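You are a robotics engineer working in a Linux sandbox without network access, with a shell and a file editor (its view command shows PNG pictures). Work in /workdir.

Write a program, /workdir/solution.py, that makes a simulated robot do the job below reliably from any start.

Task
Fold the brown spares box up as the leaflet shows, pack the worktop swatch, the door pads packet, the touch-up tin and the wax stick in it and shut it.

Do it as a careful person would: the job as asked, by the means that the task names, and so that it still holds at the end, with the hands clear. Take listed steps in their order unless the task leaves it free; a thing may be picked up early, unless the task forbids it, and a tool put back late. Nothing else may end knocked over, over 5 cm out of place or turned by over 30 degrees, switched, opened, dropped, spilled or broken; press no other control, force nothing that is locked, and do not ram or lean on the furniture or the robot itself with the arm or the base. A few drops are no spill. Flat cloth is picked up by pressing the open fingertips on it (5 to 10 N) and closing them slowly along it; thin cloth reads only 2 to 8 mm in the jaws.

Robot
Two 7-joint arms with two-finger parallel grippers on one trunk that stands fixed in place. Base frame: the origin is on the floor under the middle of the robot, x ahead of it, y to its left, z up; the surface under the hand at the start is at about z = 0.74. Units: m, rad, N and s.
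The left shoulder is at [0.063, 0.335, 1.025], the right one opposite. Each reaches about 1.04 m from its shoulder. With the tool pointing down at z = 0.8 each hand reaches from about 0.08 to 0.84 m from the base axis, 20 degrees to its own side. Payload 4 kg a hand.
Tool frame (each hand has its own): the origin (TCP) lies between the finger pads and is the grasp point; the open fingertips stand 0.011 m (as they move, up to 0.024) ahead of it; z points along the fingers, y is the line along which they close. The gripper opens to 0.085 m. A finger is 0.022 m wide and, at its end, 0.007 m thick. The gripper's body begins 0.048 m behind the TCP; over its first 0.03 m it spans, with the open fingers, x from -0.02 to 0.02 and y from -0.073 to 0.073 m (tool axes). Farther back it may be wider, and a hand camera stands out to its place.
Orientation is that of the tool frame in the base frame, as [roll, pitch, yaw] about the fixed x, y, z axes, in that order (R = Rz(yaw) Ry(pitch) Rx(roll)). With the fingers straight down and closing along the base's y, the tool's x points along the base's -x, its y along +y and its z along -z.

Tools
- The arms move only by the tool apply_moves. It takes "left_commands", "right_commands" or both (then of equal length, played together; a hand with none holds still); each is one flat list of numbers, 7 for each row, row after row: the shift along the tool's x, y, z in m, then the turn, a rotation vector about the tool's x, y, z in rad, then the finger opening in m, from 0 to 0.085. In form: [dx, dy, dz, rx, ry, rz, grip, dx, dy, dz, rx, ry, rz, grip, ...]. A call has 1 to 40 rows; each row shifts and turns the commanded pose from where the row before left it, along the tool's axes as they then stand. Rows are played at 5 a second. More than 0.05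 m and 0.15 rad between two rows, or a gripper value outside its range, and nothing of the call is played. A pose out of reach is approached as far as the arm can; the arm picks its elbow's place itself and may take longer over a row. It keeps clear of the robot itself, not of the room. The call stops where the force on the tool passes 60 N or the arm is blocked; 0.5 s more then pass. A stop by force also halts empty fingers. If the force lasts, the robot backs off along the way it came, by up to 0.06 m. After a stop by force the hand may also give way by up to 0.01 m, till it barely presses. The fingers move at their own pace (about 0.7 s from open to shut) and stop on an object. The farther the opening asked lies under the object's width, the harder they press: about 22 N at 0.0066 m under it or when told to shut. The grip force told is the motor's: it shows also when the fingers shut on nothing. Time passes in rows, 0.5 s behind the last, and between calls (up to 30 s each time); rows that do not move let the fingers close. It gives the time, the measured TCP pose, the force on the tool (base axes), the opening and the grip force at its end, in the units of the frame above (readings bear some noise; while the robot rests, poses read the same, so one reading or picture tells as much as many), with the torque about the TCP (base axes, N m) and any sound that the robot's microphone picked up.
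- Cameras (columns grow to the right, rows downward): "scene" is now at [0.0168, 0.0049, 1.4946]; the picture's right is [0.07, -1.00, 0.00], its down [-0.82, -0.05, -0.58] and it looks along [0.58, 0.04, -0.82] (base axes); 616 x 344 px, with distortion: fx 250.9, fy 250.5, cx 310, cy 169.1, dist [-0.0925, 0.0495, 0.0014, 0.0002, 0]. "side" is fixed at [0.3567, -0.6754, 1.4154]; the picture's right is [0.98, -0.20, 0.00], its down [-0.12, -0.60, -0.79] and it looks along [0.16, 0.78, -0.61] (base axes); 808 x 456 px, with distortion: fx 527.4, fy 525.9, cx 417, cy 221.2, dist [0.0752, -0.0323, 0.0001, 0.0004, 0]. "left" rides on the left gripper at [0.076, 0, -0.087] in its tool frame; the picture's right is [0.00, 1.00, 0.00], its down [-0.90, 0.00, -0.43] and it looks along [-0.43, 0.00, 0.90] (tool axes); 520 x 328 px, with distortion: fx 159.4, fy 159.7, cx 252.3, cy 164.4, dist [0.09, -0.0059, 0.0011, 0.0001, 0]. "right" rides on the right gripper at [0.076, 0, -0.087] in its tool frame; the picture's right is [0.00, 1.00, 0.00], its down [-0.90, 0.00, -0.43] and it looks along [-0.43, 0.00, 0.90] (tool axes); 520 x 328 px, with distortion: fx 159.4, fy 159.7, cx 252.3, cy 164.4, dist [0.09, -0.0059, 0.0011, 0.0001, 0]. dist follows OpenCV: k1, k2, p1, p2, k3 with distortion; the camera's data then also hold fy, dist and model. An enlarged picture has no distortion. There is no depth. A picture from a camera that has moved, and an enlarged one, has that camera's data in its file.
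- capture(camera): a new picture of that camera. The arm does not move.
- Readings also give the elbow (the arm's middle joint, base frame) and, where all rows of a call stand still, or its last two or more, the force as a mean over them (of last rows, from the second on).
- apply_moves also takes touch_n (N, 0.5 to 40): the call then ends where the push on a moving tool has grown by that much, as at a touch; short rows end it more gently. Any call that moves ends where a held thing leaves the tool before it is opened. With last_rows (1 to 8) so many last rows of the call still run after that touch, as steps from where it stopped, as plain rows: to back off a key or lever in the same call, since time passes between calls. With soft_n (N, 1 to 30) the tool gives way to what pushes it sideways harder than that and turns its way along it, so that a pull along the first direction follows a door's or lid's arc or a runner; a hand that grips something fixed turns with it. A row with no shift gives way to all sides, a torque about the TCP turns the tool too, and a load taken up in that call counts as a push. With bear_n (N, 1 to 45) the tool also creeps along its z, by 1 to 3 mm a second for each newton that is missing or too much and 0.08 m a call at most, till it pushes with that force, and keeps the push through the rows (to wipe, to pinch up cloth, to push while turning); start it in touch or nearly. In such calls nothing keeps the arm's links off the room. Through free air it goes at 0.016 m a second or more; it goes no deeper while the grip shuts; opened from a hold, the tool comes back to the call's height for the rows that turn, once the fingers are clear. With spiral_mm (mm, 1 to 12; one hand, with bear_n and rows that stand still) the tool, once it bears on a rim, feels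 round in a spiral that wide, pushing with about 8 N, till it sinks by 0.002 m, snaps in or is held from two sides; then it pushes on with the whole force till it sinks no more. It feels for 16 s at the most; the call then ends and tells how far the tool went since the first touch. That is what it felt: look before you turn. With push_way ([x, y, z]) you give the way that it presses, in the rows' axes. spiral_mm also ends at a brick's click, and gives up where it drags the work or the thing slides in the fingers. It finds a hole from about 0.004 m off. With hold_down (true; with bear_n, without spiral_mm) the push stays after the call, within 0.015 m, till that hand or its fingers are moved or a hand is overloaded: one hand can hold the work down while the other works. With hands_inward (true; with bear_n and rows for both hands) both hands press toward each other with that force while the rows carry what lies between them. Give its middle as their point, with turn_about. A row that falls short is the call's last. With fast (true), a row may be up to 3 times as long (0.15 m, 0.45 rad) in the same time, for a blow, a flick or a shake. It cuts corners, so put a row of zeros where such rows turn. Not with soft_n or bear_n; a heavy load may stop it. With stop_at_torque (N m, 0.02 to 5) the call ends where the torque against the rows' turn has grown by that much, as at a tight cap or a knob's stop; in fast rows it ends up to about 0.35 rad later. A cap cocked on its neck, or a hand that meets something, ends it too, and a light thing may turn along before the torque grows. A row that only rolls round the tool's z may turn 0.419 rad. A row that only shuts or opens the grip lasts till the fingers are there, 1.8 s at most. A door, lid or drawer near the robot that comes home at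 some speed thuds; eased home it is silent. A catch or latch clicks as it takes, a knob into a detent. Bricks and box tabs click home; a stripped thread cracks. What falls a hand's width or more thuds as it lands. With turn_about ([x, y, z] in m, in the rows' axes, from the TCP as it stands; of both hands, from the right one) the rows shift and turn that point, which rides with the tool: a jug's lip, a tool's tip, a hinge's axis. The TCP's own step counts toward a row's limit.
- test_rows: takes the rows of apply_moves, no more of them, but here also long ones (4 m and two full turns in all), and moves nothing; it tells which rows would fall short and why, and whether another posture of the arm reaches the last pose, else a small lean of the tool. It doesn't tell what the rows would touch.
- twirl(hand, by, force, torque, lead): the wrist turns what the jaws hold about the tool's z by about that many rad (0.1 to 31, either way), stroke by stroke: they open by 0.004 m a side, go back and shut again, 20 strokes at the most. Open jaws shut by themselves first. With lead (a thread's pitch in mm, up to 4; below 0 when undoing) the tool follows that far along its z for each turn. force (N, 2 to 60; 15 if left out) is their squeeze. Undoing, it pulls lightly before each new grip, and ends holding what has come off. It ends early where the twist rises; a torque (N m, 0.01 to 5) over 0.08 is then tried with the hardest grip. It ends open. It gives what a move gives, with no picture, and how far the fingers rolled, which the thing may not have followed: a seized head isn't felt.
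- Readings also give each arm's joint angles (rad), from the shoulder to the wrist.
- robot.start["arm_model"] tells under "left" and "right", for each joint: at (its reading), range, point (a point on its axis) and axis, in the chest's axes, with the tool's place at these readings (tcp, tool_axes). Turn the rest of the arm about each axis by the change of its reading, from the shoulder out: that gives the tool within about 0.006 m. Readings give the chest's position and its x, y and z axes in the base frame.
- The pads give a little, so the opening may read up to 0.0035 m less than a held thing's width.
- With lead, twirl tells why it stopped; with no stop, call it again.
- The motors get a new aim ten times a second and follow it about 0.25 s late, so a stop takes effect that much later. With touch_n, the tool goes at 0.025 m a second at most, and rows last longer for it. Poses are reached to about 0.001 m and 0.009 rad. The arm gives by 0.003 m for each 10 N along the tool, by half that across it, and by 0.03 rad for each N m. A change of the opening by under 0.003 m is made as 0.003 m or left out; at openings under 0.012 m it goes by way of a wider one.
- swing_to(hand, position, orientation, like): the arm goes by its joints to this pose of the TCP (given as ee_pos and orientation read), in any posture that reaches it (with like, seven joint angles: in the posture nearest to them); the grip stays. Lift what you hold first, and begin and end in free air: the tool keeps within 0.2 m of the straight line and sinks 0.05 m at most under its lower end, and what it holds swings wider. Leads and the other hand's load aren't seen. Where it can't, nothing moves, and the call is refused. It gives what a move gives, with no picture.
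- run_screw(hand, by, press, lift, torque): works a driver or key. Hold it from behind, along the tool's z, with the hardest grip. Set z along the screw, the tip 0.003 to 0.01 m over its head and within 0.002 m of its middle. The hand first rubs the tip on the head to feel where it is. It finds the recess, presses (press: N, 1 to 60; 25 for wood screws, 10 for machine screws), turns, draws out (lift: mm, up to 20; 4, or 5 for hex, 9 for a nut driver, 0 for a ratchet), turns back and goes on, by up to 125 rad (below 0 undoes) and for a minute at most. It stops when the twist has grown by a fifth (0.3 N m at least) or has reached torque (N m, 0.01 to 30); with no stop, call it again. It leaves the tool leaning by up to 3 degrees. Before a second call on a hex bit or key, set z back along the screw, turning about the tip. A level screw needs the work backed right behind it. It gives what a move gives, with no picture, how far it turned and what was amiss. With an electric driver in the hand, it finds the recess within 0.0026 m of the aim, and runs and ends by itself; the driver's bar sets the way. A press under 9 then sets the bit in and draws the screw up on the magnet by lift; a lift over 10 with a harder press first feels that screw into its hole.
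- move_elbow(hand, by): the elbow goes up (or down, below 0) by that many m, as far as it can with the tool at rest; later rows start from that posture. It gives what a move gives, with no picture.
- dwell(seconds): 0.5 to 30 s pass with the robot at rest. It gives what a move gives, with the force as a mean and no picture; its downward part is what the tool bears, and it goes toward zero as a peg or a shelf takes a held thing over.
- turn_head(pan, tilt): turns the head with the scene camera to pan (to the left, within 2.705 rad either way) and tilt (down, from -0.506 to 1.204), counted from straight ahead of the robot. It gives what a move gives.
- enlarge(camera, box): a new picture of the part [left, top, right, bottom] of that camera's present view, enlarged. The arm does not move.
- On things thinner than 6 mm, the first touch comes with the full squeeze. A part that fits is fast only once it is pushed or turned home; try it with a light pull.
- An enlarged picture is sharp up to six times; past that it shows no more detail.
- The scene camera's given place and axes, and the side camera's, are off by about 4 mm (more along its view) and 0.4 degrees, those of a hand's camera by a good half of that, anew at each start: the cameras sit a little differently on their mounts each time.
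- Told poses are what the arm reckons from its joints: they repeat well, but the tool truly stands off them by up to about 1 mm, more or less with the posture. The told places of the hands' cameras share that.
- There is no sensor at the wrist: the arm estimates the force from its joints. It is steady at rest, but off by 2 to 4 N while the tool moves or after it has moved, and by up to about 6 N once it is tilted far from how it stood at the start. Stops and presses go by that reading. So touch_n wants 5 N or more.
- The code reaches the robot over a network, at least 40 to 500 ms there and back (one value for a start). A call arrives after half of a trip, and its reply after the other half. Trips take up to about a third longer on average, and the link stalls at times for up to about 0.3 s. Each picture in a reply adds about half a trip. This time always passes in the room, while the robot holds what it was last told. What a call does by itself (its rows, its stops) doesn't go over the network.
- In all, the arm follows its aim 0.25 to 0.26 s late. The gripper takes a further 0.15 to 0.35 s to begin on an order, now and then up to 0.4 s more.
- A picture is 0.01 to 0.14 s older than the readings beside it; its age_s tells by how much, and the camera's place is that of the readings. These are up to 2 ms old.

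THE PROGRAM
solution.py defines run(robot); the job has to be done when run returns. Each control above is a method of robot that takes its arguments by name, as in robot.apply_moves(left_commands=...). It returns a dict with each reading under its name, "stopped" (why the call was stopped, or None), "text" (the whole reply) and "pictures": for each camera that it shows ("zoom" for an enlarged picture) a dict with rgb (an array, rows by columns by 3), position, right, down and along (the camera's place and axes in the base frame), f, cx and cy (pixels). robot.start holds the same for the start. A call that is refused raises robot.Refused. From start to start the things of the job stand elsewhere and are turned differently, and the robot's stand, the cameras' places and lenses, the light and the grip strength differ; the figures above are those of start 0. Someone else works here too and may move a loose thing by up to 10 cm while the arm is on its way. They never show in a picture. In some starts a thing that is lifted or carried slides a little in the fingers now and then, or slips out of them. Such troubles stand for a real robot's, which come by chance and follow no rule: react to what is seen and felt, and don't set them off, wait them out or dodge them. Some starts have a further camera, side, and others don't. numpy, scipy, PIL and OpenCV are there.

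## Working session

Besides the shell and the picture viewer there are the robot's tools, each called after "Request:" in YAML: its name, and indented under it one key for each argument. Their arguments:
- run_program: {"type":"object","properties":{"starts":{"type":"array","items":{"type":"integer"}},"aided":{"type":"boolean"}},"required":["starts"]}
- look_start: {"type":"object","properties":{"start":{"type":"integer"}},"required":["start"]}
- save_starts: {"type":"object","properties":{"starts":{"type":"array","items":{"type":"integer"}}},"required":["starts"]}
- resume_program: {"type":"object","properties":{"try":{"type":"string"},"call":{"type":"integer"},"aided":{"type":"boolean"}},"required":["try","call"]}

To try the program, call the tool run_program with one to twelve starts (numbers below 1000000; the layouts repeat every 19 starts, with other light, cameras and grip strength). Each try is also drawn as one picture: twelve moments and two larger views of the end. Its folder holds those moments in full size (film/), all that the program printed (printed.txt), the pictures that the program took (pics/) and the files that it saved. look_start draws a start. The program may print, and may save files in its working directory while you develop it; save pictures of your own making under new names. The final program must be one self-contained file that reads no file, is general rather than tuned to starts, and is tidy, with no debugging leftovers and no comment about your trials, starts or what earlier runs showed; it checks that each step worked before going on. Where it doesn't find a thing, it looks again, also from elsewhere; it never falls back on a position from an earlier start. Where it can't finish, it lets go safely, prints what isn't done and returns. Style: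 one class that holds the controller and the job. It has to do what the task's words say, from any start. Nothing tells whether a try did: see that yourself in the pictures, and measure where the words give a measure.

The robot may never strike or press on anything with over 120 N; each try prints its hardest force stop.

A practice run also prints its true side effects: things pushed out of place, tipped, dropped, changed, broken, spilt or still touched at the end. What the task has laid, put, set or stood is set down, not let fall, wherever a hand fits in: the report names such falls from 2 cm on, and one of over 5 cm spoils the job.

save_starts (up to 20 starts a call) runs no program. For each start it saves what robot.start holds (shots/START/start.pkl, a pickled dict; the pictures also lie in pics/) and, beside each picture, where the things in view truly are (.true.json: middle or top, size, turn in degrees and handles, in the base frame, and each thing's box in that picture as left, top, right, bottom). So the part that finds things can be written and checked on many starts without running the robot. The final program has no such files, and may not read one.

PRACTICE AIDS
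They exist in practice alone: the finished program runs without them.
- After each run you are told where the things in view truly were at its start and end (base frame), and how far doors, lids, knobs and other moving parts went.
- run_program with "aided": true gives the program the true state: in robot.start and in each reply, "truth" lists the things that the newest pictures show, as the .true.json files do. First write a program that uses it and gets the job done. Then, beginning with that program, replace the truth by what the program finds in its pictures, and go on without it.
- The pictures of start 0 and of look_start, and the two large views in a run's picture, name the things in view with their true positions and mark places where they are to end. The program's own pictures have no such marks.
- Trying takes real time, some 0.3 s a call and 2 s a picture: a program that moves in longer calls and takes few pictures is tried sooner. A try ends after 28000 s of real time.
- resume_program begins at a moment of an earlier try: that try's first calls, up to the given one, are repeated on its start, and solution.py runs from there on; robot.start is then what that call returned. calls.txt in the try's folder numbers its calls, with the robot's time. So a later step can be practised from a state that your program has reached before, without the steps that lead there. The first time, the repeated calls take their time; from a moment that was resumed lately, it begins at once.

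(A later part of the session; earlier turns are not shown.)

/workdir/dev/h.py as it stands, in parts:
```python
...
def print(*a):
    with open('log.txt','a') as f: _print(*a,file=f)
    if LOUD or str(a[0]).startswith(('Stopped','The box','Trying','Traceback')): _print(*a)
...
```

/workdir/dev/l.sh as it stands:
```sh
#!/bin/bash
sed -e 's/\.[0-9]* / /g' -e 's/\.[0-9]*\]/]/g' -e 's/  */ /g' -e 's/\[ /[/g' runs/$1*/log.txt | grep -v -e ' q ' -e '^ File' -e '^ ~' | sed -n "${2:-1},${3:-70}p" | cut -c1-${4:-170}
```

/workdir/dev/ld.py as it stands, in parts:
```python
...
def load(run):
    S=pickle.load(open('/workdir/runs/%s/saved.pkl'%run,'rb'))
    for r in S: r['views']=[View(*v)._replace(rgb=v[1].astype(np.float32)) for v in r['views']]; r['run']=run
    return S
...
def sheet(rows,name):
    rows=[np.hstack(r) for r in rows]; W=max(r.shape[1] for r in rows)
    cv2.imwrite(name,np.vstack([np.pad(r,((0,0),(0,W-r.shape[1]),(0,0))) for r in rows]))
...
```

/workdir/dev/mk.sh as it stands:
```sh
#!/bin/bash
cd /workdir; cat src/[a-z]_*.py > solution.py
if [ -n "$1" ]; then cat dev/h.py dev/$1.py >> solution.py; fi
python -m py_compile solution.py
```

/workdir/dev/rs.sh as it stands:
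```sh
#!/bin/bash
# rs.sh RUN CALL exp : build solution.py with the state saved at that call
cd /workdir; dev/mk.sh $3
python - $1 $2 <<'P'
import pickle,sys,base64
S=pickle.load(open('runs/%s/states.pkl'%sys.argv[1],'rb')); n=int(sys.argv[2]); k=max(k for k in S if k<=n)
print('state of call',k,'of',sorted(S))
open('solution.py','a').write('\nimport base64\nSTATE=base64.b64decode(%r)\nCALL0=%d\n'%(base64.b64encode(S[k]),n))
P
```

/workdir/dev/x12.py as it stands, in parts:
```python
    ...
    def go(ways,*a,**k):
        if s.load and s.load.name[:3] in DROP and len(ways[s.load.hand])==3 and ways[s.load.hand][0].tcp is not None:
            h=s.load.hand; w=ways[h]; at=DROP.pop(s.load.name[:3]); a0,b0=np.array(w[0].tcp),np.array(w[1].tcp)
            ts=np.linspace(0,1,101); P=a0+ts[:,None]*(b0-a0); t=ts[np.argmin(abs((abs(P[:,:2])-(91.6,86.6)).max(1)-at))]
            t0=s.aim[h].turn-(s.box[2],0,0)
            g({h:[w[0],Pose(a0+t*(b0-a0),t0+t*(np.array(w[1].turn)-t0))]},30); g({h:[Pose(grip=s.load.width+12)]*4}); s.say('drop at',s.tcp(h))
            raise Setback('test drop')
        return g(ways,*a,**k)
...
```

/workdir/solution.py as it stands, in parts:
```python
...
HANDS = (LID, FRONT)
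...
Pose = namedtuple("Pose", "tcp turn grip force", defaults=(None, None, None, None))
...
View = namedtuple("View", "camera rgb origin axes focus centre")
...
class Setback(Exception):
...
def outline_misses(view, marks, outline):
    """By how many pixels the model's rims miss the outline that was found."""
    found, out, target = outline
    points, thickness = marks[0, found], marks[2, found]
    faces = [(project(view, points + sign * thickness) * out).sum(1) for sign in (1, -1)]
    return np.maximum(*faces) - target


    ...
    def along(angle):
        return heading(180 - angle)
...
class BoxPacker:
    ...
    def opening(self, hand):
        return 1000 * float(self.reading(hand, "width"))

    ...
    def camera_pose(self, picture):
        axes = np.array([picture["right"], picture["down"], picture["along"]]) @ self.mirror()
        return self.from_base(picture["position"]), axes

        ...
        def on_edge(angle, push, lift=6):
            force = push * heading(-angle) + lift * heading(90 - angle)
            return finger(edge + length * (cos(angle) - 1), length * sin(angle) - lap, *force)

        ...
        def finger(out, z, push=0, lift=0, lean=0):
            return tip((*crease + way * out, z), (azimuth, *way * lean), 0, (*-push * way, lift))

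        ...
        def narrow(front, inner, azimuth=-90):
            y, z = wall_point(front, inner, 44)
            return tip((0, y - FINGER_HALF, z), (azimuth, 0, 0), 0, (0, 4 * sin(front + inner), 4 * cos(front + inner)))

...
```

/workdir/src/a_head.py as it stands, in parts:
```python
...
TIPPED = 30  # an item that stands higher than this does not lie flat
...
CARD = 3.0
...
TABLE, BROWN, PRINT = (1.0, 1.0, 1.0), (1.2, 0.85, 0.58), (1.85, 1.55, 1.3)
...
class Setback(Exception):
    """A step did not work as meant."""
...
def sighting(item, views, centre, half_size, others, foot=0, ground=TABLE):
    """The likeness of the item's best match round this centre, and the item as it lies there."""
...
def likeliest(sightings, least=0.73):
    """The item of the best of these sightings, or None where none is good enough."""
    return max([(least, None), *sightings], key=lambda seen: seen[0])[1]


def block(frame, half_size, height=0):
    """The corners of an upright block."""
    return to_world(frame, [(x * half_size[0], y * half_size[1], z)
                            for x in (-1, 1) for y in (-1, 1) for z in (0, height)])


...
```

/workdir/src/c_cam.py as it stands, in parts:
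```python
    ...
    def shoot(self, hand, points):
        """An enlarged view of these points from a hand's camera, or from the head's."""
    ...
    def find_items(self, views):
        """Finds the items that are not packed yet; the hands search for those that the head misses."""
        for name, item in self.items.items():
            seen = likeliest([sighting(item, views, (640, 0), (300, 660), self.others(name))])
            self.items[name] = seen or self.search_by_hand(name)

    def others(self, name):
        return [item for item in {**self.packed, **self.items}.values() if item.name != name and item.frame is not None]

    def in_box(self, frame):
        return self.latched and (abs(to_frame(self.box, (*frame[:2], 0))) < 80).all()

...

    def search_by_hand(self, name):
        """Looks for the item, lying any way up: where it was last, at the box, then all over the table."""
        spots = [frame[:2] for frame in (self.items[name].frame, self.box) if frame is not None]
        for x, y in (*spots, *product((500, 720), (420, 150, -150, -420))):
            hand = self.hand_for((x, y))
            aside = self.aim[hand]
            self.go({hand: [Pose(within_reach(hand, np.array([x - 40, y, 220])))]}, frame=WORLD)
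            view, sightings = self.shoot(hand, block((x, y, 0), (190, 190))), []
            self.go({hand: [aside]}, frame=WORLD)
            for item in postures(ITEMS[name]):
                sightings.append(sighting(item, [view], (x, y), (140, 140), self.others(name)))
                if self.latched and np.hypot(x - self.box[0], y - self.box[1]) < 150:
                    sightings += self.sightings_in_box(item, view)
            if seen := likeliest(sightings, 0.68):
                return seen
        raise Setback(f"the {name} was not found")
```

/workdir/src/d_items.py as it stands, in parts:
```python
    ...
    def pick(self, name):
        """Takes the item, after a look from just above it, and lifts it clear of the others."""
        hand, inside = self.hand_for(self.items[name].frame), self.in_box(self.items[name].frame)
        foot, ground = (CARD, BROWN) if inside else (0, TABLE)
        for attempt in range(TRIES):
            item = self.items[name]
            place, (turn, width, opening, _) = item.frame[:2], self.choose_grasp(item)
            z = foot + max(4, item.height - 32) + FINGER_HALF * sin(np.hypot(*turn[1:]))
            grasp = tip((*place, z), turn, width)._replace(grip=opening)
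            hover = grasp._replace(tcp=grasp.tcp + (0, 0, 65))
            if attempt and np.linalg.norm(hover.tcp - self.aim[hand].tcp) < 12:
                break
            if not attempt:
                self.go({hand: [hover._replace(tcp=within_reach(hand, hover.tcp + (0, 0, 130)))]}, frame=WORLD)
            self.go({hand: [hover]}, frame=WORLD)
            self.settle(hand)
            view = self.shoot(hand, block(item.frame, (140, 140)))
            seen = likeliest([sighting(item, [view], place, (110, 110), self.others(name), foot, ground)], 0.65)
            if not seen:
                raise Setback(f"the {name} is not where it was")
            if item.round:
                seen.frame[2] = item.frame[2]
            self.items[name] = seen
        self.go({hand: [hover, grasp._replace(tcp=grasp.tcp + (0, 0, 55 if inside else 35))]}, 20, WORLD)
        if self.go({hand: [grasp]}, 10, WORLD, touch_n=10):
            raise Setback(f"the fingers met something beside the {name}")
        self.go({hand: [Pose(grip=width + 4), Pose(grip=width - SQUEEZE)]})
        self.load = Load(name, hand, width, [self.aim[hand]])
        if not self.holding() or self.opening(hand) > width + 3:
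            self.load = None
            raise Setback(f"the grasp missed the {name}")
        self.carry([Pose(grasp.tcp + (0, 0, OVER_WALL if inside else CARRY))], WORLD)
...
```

Request:
resume_program:
  try: "runs/075_start1916"
  call: 289
  aided: true

```text
start 1916: the program ran to its end; ended at 766 s after 116 calls; force stops 0; side effects: door pads packet was let fall 4 cm into its place; picture: runs/080_start1916/film.png
truly, at the start (base frame, m): brown spares box middle [0.543, 0.092, 0.741], turned -159.0 degrees; worktop swatch middle [0.57, 0.36, 0.75], turned 15.0 degrees; brown spares box inside top [0.543, 0.09, 0.743], turned -159.0 degrees; door pads packet middle [0.644, -0.406, 0.75], turned 126.0 degrees; touch-up tin middle [0.453, 0.357, 0.753], turned 178.0 degrees; wax stick middle [0.585, 0.482, 0.749], turned -127.0 degrees; brown spares box right side middle [0.431, 0.049, 0.741], turned to 0.0 degrees (shut 90.0, open 0.0); brown spares box right back ear middle [0.472, -0.056, 0.741], turned to 0.0 degrees (shut 90.0, open 0.0); brown spares box right front ear middle [0.391, 0.154, 0.741], turned to -0.0 degrees (shut 90.0, open 0.0); brown spares box right lid wing middle [0.522, -0.159, 0.741], turned to 0.0 degrees (shut 90.0, open 0.0); brown spares box inner wall middle [0.48, 0.256, 0.741], turned to -0.0 degrees (shut 90.0, open 0.0); brown spares box back wall middle [0.583, -0.015, 0.741], turned to -0.0 degrees (shut 90.0, open 0.0); brown spares box wall top middle [0.491, 0.227, 0.741], turned to -0.0 degrees (shut 90.0, open 0.0); brown spares box left front ear middle [0.613, 0.239, 0.741], turned to -0.0 degrees (shut 90.0, open 0.0); brown spares box front wall middle [0.502, 0.198, 0.741],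 turned to -0.0 degrees (shut 90.0, open 0.0); brown spares box lid middle [0.622, -0.117, 0.741], turned to 0.0 degrees (shut 90.0, open 0.0)
truly, at the end (base frame, m): brown spares box middle [0.462, 0.061, 0.741], turned -180.0 degrees; worktop swatch middle [0.57, 0.36, 0.75], turned 15.0 degrees; brown spares box inside top [0.462, 0.06, 0.743], turned -180.0 degrees; door pads packet middle [0.598, -0.01, 0.772], turned 161.0 degrees; touch-up tin middle [0.453, 0.357, 0.753], turned 178.0 degrees; wax stick middle [0.585, 0.482, 0.749], turned -127.0 degrees; brown spares box lid flap middle [0.464, -0.22, 0.868], turned to 51.3 degrees (shut 90.0, open 0.0); brown spares box right lid wing middle [0.379, -0.139, 0.826], turned to 96.9 degrees (shut 90.0, open 0.0); brown spares box lid middle [0.464, -0.146, 0.806], turned to 2.3 degrees (shut 90.0, open 0.0); brown spares box wall top middle [0.462, 0.145, 0.797], turned to 83.0 degrees (shut 90.0, open 0.0); brown spares box left lid wing middle [0.548, -0.138, 0.826], turned to 98.0 degrees (shut 90.0, open 0.0); brown spares box front wall middle [0.462, 0.148, 0.769], turned to 89.5 degrees (shut 90.0, open 0.0); brown spares box right front ear middle [0.399, 0.144, 0.77], turned to 89.9 degrees (shut 90.0, open 0.0); brown spares box inner wall middle [0.462, 0.141, 0.77], turned to 96.2 degrees (shut 90.0, open 0.0); brown spares box left front ear middle [0.525, 0.145, 0.77], turned to 89.9 degrees (shut 90.0, open 0.0); brown spares box right side middle [0.37, 0.061, 0.769], turned to 88.7 degrees (shut 90.0, open 0.0)
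truly, parts that move: brown spares box right side turns from 90 (shut) to 0 (open) degrees: 0 at the start, 0 to 88.7 on the way, 88.7 at the end; brown spares box right back ear turns from 90 (shut) to 0 (open) degrees: 0 at the start, 0 to 82.2 on the way, 82.2 at the end; brown spares box right front ear turns from 90 (shut) to 0 (open) degrees: -0 at the start, -0 to 89.9 on the way, 89.9 at the end; brown spares box right lid wing turns from 90 (shut) to 0 (open) degrees: 0 at the start, 0 to 96.9 on the way, 96.9 at the end; brown spares box inner wall turns from 90 (shut) to 0 (open) degrees: -0 at the start, -0 to 96.2 on the way, 96.2 at the end; brown spares box back wall turns from 90 (shut) to 0 (open) degrees: -0 at the start, -0 to 26.9 on the way, 26.8 at the end; brown spares box wall top turns from 90 (shut) to 0 (open) degrees: -0 at the start, -0 to 83 on the way, 83 at the end; brown spares box left front ear turns from 90 (shut) to 0 (open) degrees: -0 at the start, -0 to 89.9 on the way, 89.9 at the end
Trying to pack the door pads packet: test drop.
Trying to pack the door pads packet: the door pads packet is not where it was.
Trying to pack the door pads packet: the door pads packet is not where it was.
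Trying to pack the door pads packet: the door pads packet is not where it was.
Trying to pack the door pads packet: the door pads packet is not where it was.
Traceback Traceback (most recent call last):
  File "solution.py", line 1350, in guarded
    try: f(s)
         ~^^^
  File "solution.py", line 1404, in job
    steps(s,'pack the door','pack the wax'); s.survey(); pic()
    ~~~~~^^^^^^^^^^^^^^^^^^^^^^^^^^^^^^^^^^
  File "solution.py", line 1355, in steps
    for x in L[i:j+1]: s.see_through(x)
                       ~~~~~~~~~~~~~^^^
  File "solution.py", line 1330, in see_through
    s.say('==',step.what); BoxPacker.see_through(s,step)
                           ~~~~~~~~~~~~~~~~~~~~~^^^^^^^^
  File "solution.py", line 1238, in see_through
    raise Setback(f"{TRIES} tries to {step.what} failed")
<run_path>.Setback: 5 tries to pack the door pads packet failed
```

```bash
cd /workdir; dev/l.sh 080 4 18 100; python - <<'P'
import cv2,pickle,numpy as np
F=pickle.load(open('runs/080_start1916/fine.pkl','rb'))
ims=[cv2.resize(np.clip(f['view'][1].astype(np.float32)*90,0,255).astype(np.uint8)[...,::-1],(400,252)) for f in F[1:3]]
cv2.imwrite('dev/v.png',np.hstack(ims))
P
```

```text
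#308 t610 drop at [119 56 90]
Trying to pack the door pads packet: test drop.
#317 t619 box [462 -60 -0] err [0 0 -0] 
 match door h20L s f0 s52 [450 -349 202 ]
 match door h45 r f0 s64 [596 12 109 ]
 match door h65 r f0 s79 [598 10 109 ]
#326 t635 items door h65 [598 10 109 ][0 0] touc h26L [451 -356 2 ][-1 0] work h20 [568 -358 165 ][-
Trying to pack the door pads packet: the door pads packet is not where it was.
#339 t658 box [462 -60 -0] err [0 0 -0] 
 match door h65 s f0 s65 [673 660 124]
 match door h45 r f0 s60 [595 10 107 ]
 match door h65 r f0 s74 [598 11 107 ]
#348 t672 items door h65 [598 11 107 ][0 1] touc h26L [451 -356 2 ][-1 0] work h20 [568 -358 165 ][-
Trying to pack the door pads packet: the door pads packet is not where it was.
#361 t692 box [462 -60 -0] err [0 0 -0] 
```

View /workdir/dev/v.png

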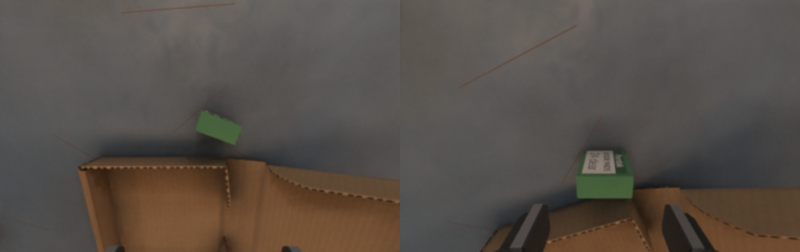

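```bash
cd /workdir; python - <<'P'
import glob
def edit(pat, pairs):
    p=glob.glob('src/'+pat)[0]; s=open(p).read()
    for a,b in pairs:
        if isinstance(a,tuple):
            i=s.index(a[0]); j=s.index(a[1],i) if a[1] else len(s); s=s[:i]+b+s[j:]
        else:
            assert s.count(a)==1,(a,s.count(a)); s=s.replace(a,b)
    open(p,'w').write(s)
edit('c_*',[('''            seen = likeliest([sighting(item, views, (640, 0), (300, 660), self.others(name))])
''','''            seen = item.height < TIPPED and likeliest([sighting(item, views, (640, 0), (300, 660), self.others(name))])
'''),
('''    def search_by_hand(''','''    def look_closely(self, name, hand):
        """Finds a flat item anew from just above it, since it may have been moved."""
        item = self.items[name]
        foot, ground = (CARD, BROWN) if self.in_box(item.frame) else (0, TABLE)
        view = self.shoot(hand, block(item.frame, (140, 140)))
        seen = likeliest([sighting(item, [view], item.frame[:2], (110, 110), self.others(name), foot, ground)], 0.68)
        if not seen:
            raise Setback(f"the {name} is not where it was")
        if item.round:
            seen.frame[2] = item.frame[2]
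        self.items[name] = seen

    def search_by_hand(''')])
edit('d_*',[(("            view = self.shoot(hand, block(item.frame, (140, 140)))","        self.go({hand: [hover, grasp"),'''            if item.height < TIPPED:
                self.look_closely(name, hand)
'''),("        foot, ground = (CARD, BROWN) if inside else (0, TABLE)\n","        foot = CARD if inside else 0\n")])
P
grep -n "test drop" -A1 runs/080_start1916/log.txt | cut -c1-60;  sed -i 's/^DROP=.*/DROP={"tou":-12,"wor":-15,"wax":-8}/' dev/x12.py; dev/rs.sh 080_start1916 317 x12
```

```text
5:Trying to pack the door pads packet: test drop.
6-#317 t619 box [462.1 -60.9  -0.4] err [ 0.1  0.1 -0.4] 
state of call 317 of [317, 339, 361, 383, 405]
```

Request:
resume_program:
  try: "runs/080_start1916"
  call: 317
  aided: true

```text
start 1916: the program ran to its end; ended at 954 s after 220 calls; force stops 0; side effects: spare wax was dropped, not set down; worktop swatch was let fall 3 cm into its place; wax stick was let fall 5 cm into its place; picture: runs/081_start1916/film.png
truly, at the start (base frame, m): brown spares box middle [0.543, 0.092, 0.741], turned -159.0 degrees; worktop swatch middle [0.57, 0.36, 0.75], turned 15.0 degrees; brown spares box inside top [0.543, 0.09, 0.743], turned -159.0 degrees; door pads packet middle [0.644, -0.406, 0.75], turned 126.0 degrees; touch-up tin middle [0.453, 0.357, 0.753], turned 178.0 degrees; wax stick middle [0.585, 0.482, 0.749], turned -127.0 degrees; brown spares box right side middle [0.431, 0.049, 0.741], turned to 0.0 degrees (shut 90.0, open 0.0); brown spares box right back ear middle [0.472, -0.056, 0.741], turned to 0.0 degrees (shut 90.0, open 0.0); brown spares box right front ear middle [0.391, 0.154, 0.741],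 turned to -0.0 degrees (shut 90.0, open 0.0); brown spares box right lid wing middle [0.522, -0.159, 0.741], turned to 0.0 degrees (shut 90.0, open 0.0); brown spares box inner wall middle [0.48, 0.256, 0.741], turned to -0.0 degrees (shut 90.0, open 0.0); brown spares box back wall middle [0.583, -0.015, 0.741], turned to -0.0 degrees (shut 90.0, open 0.0); brown spares box wall top middle [0.491, 0.227, 0.741], turned to -0.0 degrees (shut 90.0, open 0.0); brown spares box left front ear middle [0.613, 0.239, 0.741], turned to -0.0 degrees (shut 90.0, open 0.0); brown spares box front wall middle [0.502, 0.198, 0.741], turned to -0.0 degrees (shut 90.0, open 0.0); brown spares box lid middle [0.622, -0.117, 0.741], turned to 0.0 degrees (shut 90.0, open 0.0)
truly, at the end (base frame, m): brown spares box middle [0.462, 0.062, 0.741], turned -180.0 degrees; worktop swatch middle [0.44, 0.071, 0.766], turned -93.0 degrees; brown spares box inside top [0.463, 0.06, 0.743], turned -180.0 degrees; door pads packet middle [0.49, 0.024, 0.753], turned 90.0 degrees; touch-up tin middle [0.427, 0.013, 0.756], turned -155.0 degrees; wax stick middle [0.502, 0.111, 0.752], turned -177.0 degrees; brown spares box lid flap middle [0.464, -0.221, 0.866], turned to 51.3 degrees (shut 90.0, open 0.0); brown spares box right lid wing middle [0.379, -0.139, 0.825], turned to 96.9 degrees (shut 90.0, open 0.0); brown spares box lid middle [0.464, -0.146, 0.805], turned to 2.1 degrees (shut 90.0, open 0.0); brown spares box wall top middle [0.462, 0.145, 0.797], turned to 83.0 degrees (shut 90.0, open 0.0); brown spares box front wall middle [0.462, 0.149, 0.769], turned to 89.5 degrees (shut 90.0, open 0.0); brown spares box inner wall middle [0.462, 0.142, 0.77], turned to 96.2 degrees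 (shut 90.0, open 0.0); brown spares box left lid wing middle [0.548, -0.138, 0.825], turned to 98.0 degrees (shut 90.0, open 0.0)
truly, parts that move: brown spares box right side turns from 90 (shut) to 0 (open) degrees: 0 at the start, 0 to 88.7 on the way, 88.7 at the end; brown spares box right back ear turns from 90 (shut) to 0 (open) degrees: 0 at the start, 0 to 82.2 on the way, 82.1 at the end; brown spares box right front ear turns from 90 (shut) to 0 (open) degrees: -0 at the start, -0 to 89.9 on the way, 89.9 at the end; brown spares box right lid wing turns from 90 (shut) to 0 (open) degrees: 0 at the start, 0 to 96.9 on the way, 96.9 at the end; brown spares box inner wall turns from 90 (shut) to 0 (open) degrees: -0 at the start, -0 to 96.2 on the way, 96.2 at the end; brown spares box back wall turns from 90 (shut) to 0 (open) degrees: -0 at the start, -0 to 26.9 on the way, 26.4 at the end; brown spares box wall top turns from 90 (shut) to 0 (open) degrees: -0 at the start, -0 to 83 on the way, 83 at the end; brown spares box left front ear turns from 90 (shut) to 0 (open) degrees: -0 at the start, -0 to 89.9 on the way, 89.9 at the end
Trying to pack the touch-up tin: test drop.
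Trying to pack the worktop swatch: test drop.
Trying to pack the wax stick: test drop.
```

```bash
cd /workdir; grep -e "items\|packed at\|drop at\|!" runs/081_start1916/log.txt | sed -e 's/\.[0-9]* / /g' -e 's/\.[0-9]*\]/]/g' -e 's/  */ /g' | cut -c1-75; python - <<'P'
import cv2
im=cv2.imread('runs/081_start1916/sheet.png'); print(im.shape)
t=[im[r*300+20:r*300+260,c*400+120:c*400+320] for r in range(im.shape[0]//300) for c in range(3)]
import numpy as np
t+=[t[0]*0]*(-len(t)%6)
cv2.imwrite('dev/v.png',np.vstack([np.hstack(t[i:i+6]) for i in range(0,len(t),6)]))
P
```

```text
#326 t636 items door h65 [598 11 109 ][0 1] touc h26L [ 451 -356 2 ][-1 0] 
 !336 stopped in row 5 (right hand): the force on the tool changed by as mu
#346 t675 items door h20L [712 373 199 ][0 1] touc h26L [ 451 -356 2 ][-1 0
#365 t710 packed at [27 36] 270
#377 t722 items touc h26L [ 451 -356 2 ][-1 0] work h20 [ 568 -358 165 ][-1
#388 t744 drop at [-13 -75 89]
#406 t766 items touc h50L [ 449 -125 0 ][1 0] work h20 [ 568 -358 165 ][-1 
 !416 stopped in row 8 (left hand): the force on the tool changed by as muc
#426 t804 items touc h26L [ 448 -384 -6 ][-1 1] work h20 [ 568 -358 165 ][-
#443 t833 packed at [-33 38 ] 154
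#455 t844 items work h20 [ 568 -358 165 ][-1 1] wax h18L [ 583 -481 126 ][-
#466 t864 drop at [ -6 -71 92]
#484 t884 items work h20 [441 -72 96 ][ 1 -1] wax h18L [ 583 -481 126 ][-1 
#484 t884 packed at [-20 -12] 96
#496 t899 items wax h18L [ 583 -481 126 ][-1 1 ]
#507 t918 drop at [ 37 -78 93]
#525 t939 items wax h18L [ 500 -109 -2 ][-1 1]
#525 t939 packed at [ 38 -48] -2
(1200, 1200, 3)
```

View /workdir/dev/v.png

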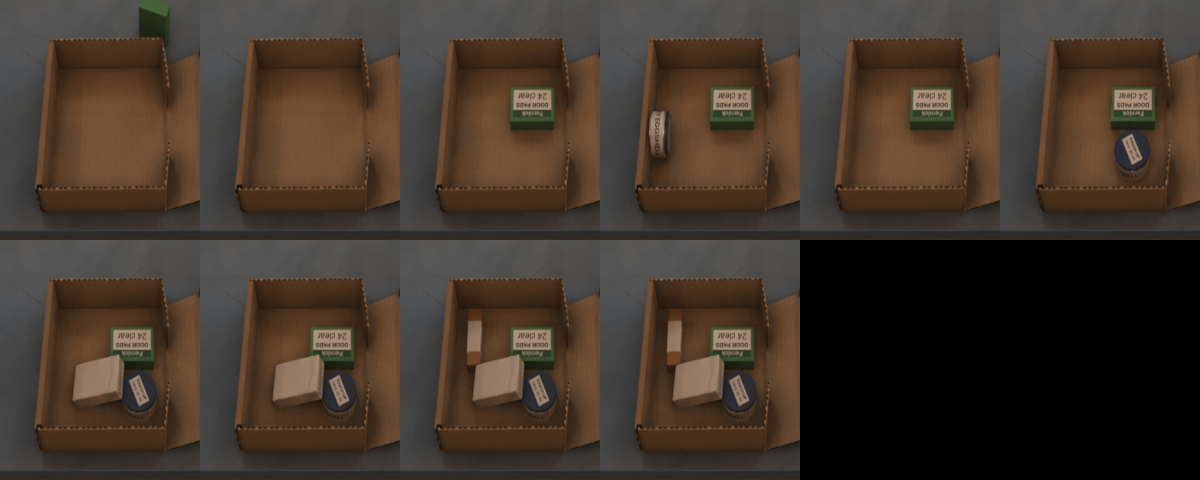

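```bash
cd /workdir; cp -r src dev/src_081; head -c 300 src/b_* | head -3; python - <<'P'
import glob
p=glob.glob('src/a_*')[0]; s=open(p).read()
a='''    top = front + np.clip(inner - 12, inner / 2, 90)
    return (-86.6, 1.5) + 55 * along(front) + 6.7 * along(top) + out * along(front + inner) + 1.5 * along(front + inner - 90)
'''
assert a in s
s=s.replace(a,'''
    top, wall = front + np.clip(inner - 12, inner / 2, 90), front + inner
    return (-86.6, 1.5) + 55 * along(front) + 6.7 * along(top) + out * along(wall) + 1.5 * along(wall - 90)


''')
open(p,'w').write(s)
P
dev/mk.sh; awk 'length>120{print FILENAME":"FNR": "$0}' solution.py; python -m pyflakes solution.py 2>&1 | head; python - <<'P'
import re
s=open('/workdir/solution.py').read()
for n in set(re.findall(r'^\s*def (\w+)',s,re.M))|set(re.findall(r'\b[A-Z][A-Z_]+\b',s)):
    if len(re.findall(r'\b'+n+r'\b',s))<2: print('once:',n)
P
wc -l solution.py
```

```text
class BoxPacker:
    def __init__(self, robot):
        self.robot = robot
solution.py:630:         view = View(name, rgb.astype(np.float32), *self.camera_pose(picture), picture["f"], (picture["cx"], picture["cy"]))
solution.py:669:             return np.concatenate([*map(outline_misses, seen, [marks] * len(seen), outlines), (values - guess) / spread])
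solution.py:973:         self.go({hand: [finger(edge + 10, 1 - lap), finger(edge, 1 - lap), finger(edge, 1 - lap, 3), on_edge(0, 5, -5)]}, 2.5)
solution.py:1076:             self.go({FRONT: [narrow(front, 80) for front in np.arange(max(5, raised - 15), 90, 5)] + [narrow(88, 82)]}, 5)
solution.py:1225:         yield fold("lock the front wall", self.fold_front, {"front": 90, "top": 88, "inner": 92}, 8, lambda: self.latched)
solution.py:1263:             self.go({hand: [Pose(grip=min(85, self.opening(hand) + 25) * (self.opening(hand) > 1))] * 3 for hand in HANDS})
python3.13: No module named pyflakes
once: INTER_LINEAR
once: TM_CCORR
once: TM_CCOEFF_NORMED
once: __init__
1281 solution.py
```

```bash
cd /workdir; python - <<'P'
import glob
def edit(pat, pairs):
    p=glob.glob('src/'+pat)[0]; s=open(p).read()
    for a,b in pairs:
        assert s.count(a)==1,(a,s.count(a)); s=s.replace(a,b)
    open(p,'w').write(s)
edit('c_*',[('''        view = View(name, rgb.astype(np.float32), *self.camera_pose(picture), picture["f"], (picture["cx"], picture["cy"]))
''','''        centre = picture["cx"], picture["cy"]
        view = View(name, rgb.astype(np.float32), *self.camera_pose(picture), picture["f"], centre)
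'''),('''            return np.concatenate([*map(outline_misses, seen, [marks] * len(seen), outlines), (values - guess) / spread])
''','''            pixels = [outline_misses(view, marks, outline) for view, outline in zip(seen, outlines)]
            return np.concatenate([*pixels, (values - guess) / spread])
''')])
edit('e_*',[('''finger(edge, 1 - lap, 3), on_edge(0, 5, -5)]}, 2.5)''','''finger(edge, 1 - lap, 3),
                        on_edge(0, 5, -5)]}, 2.5)'''),
('''np.arange(max(5, raised - 15), 90, 5)] + [narrow(88, 82)]}, 5)''','''np.arange(max(5, raised - 15), 90, 5)]
                     + [narrow(88, 82)]}, 5)''')])
edit('f_*',[('''{"front": 90, "top": 88, "inner": 92}, 8, lambda: self.latched)''','''{"front": 90, "top": 88, "inner": 92}, 8,
                   lambda: self.latched)'''),
('''            self.go({hand: [Pose(grip=min(85, self.opening(hand) + 25) * (self.opening(hand) > 1))] * 3 for hand in HANDS})
''','''            self.go({hand: [Pose(grip=min(85, self.opening(hand) + 25) * (self.opening(hand) > 1))] * 3
                     for hand in HANDS})
''')])
P
dev/mk.sh; awk 'length>120{print FILENAME":"FNR": "$0}' solution.py
```

```text
(no output)
```

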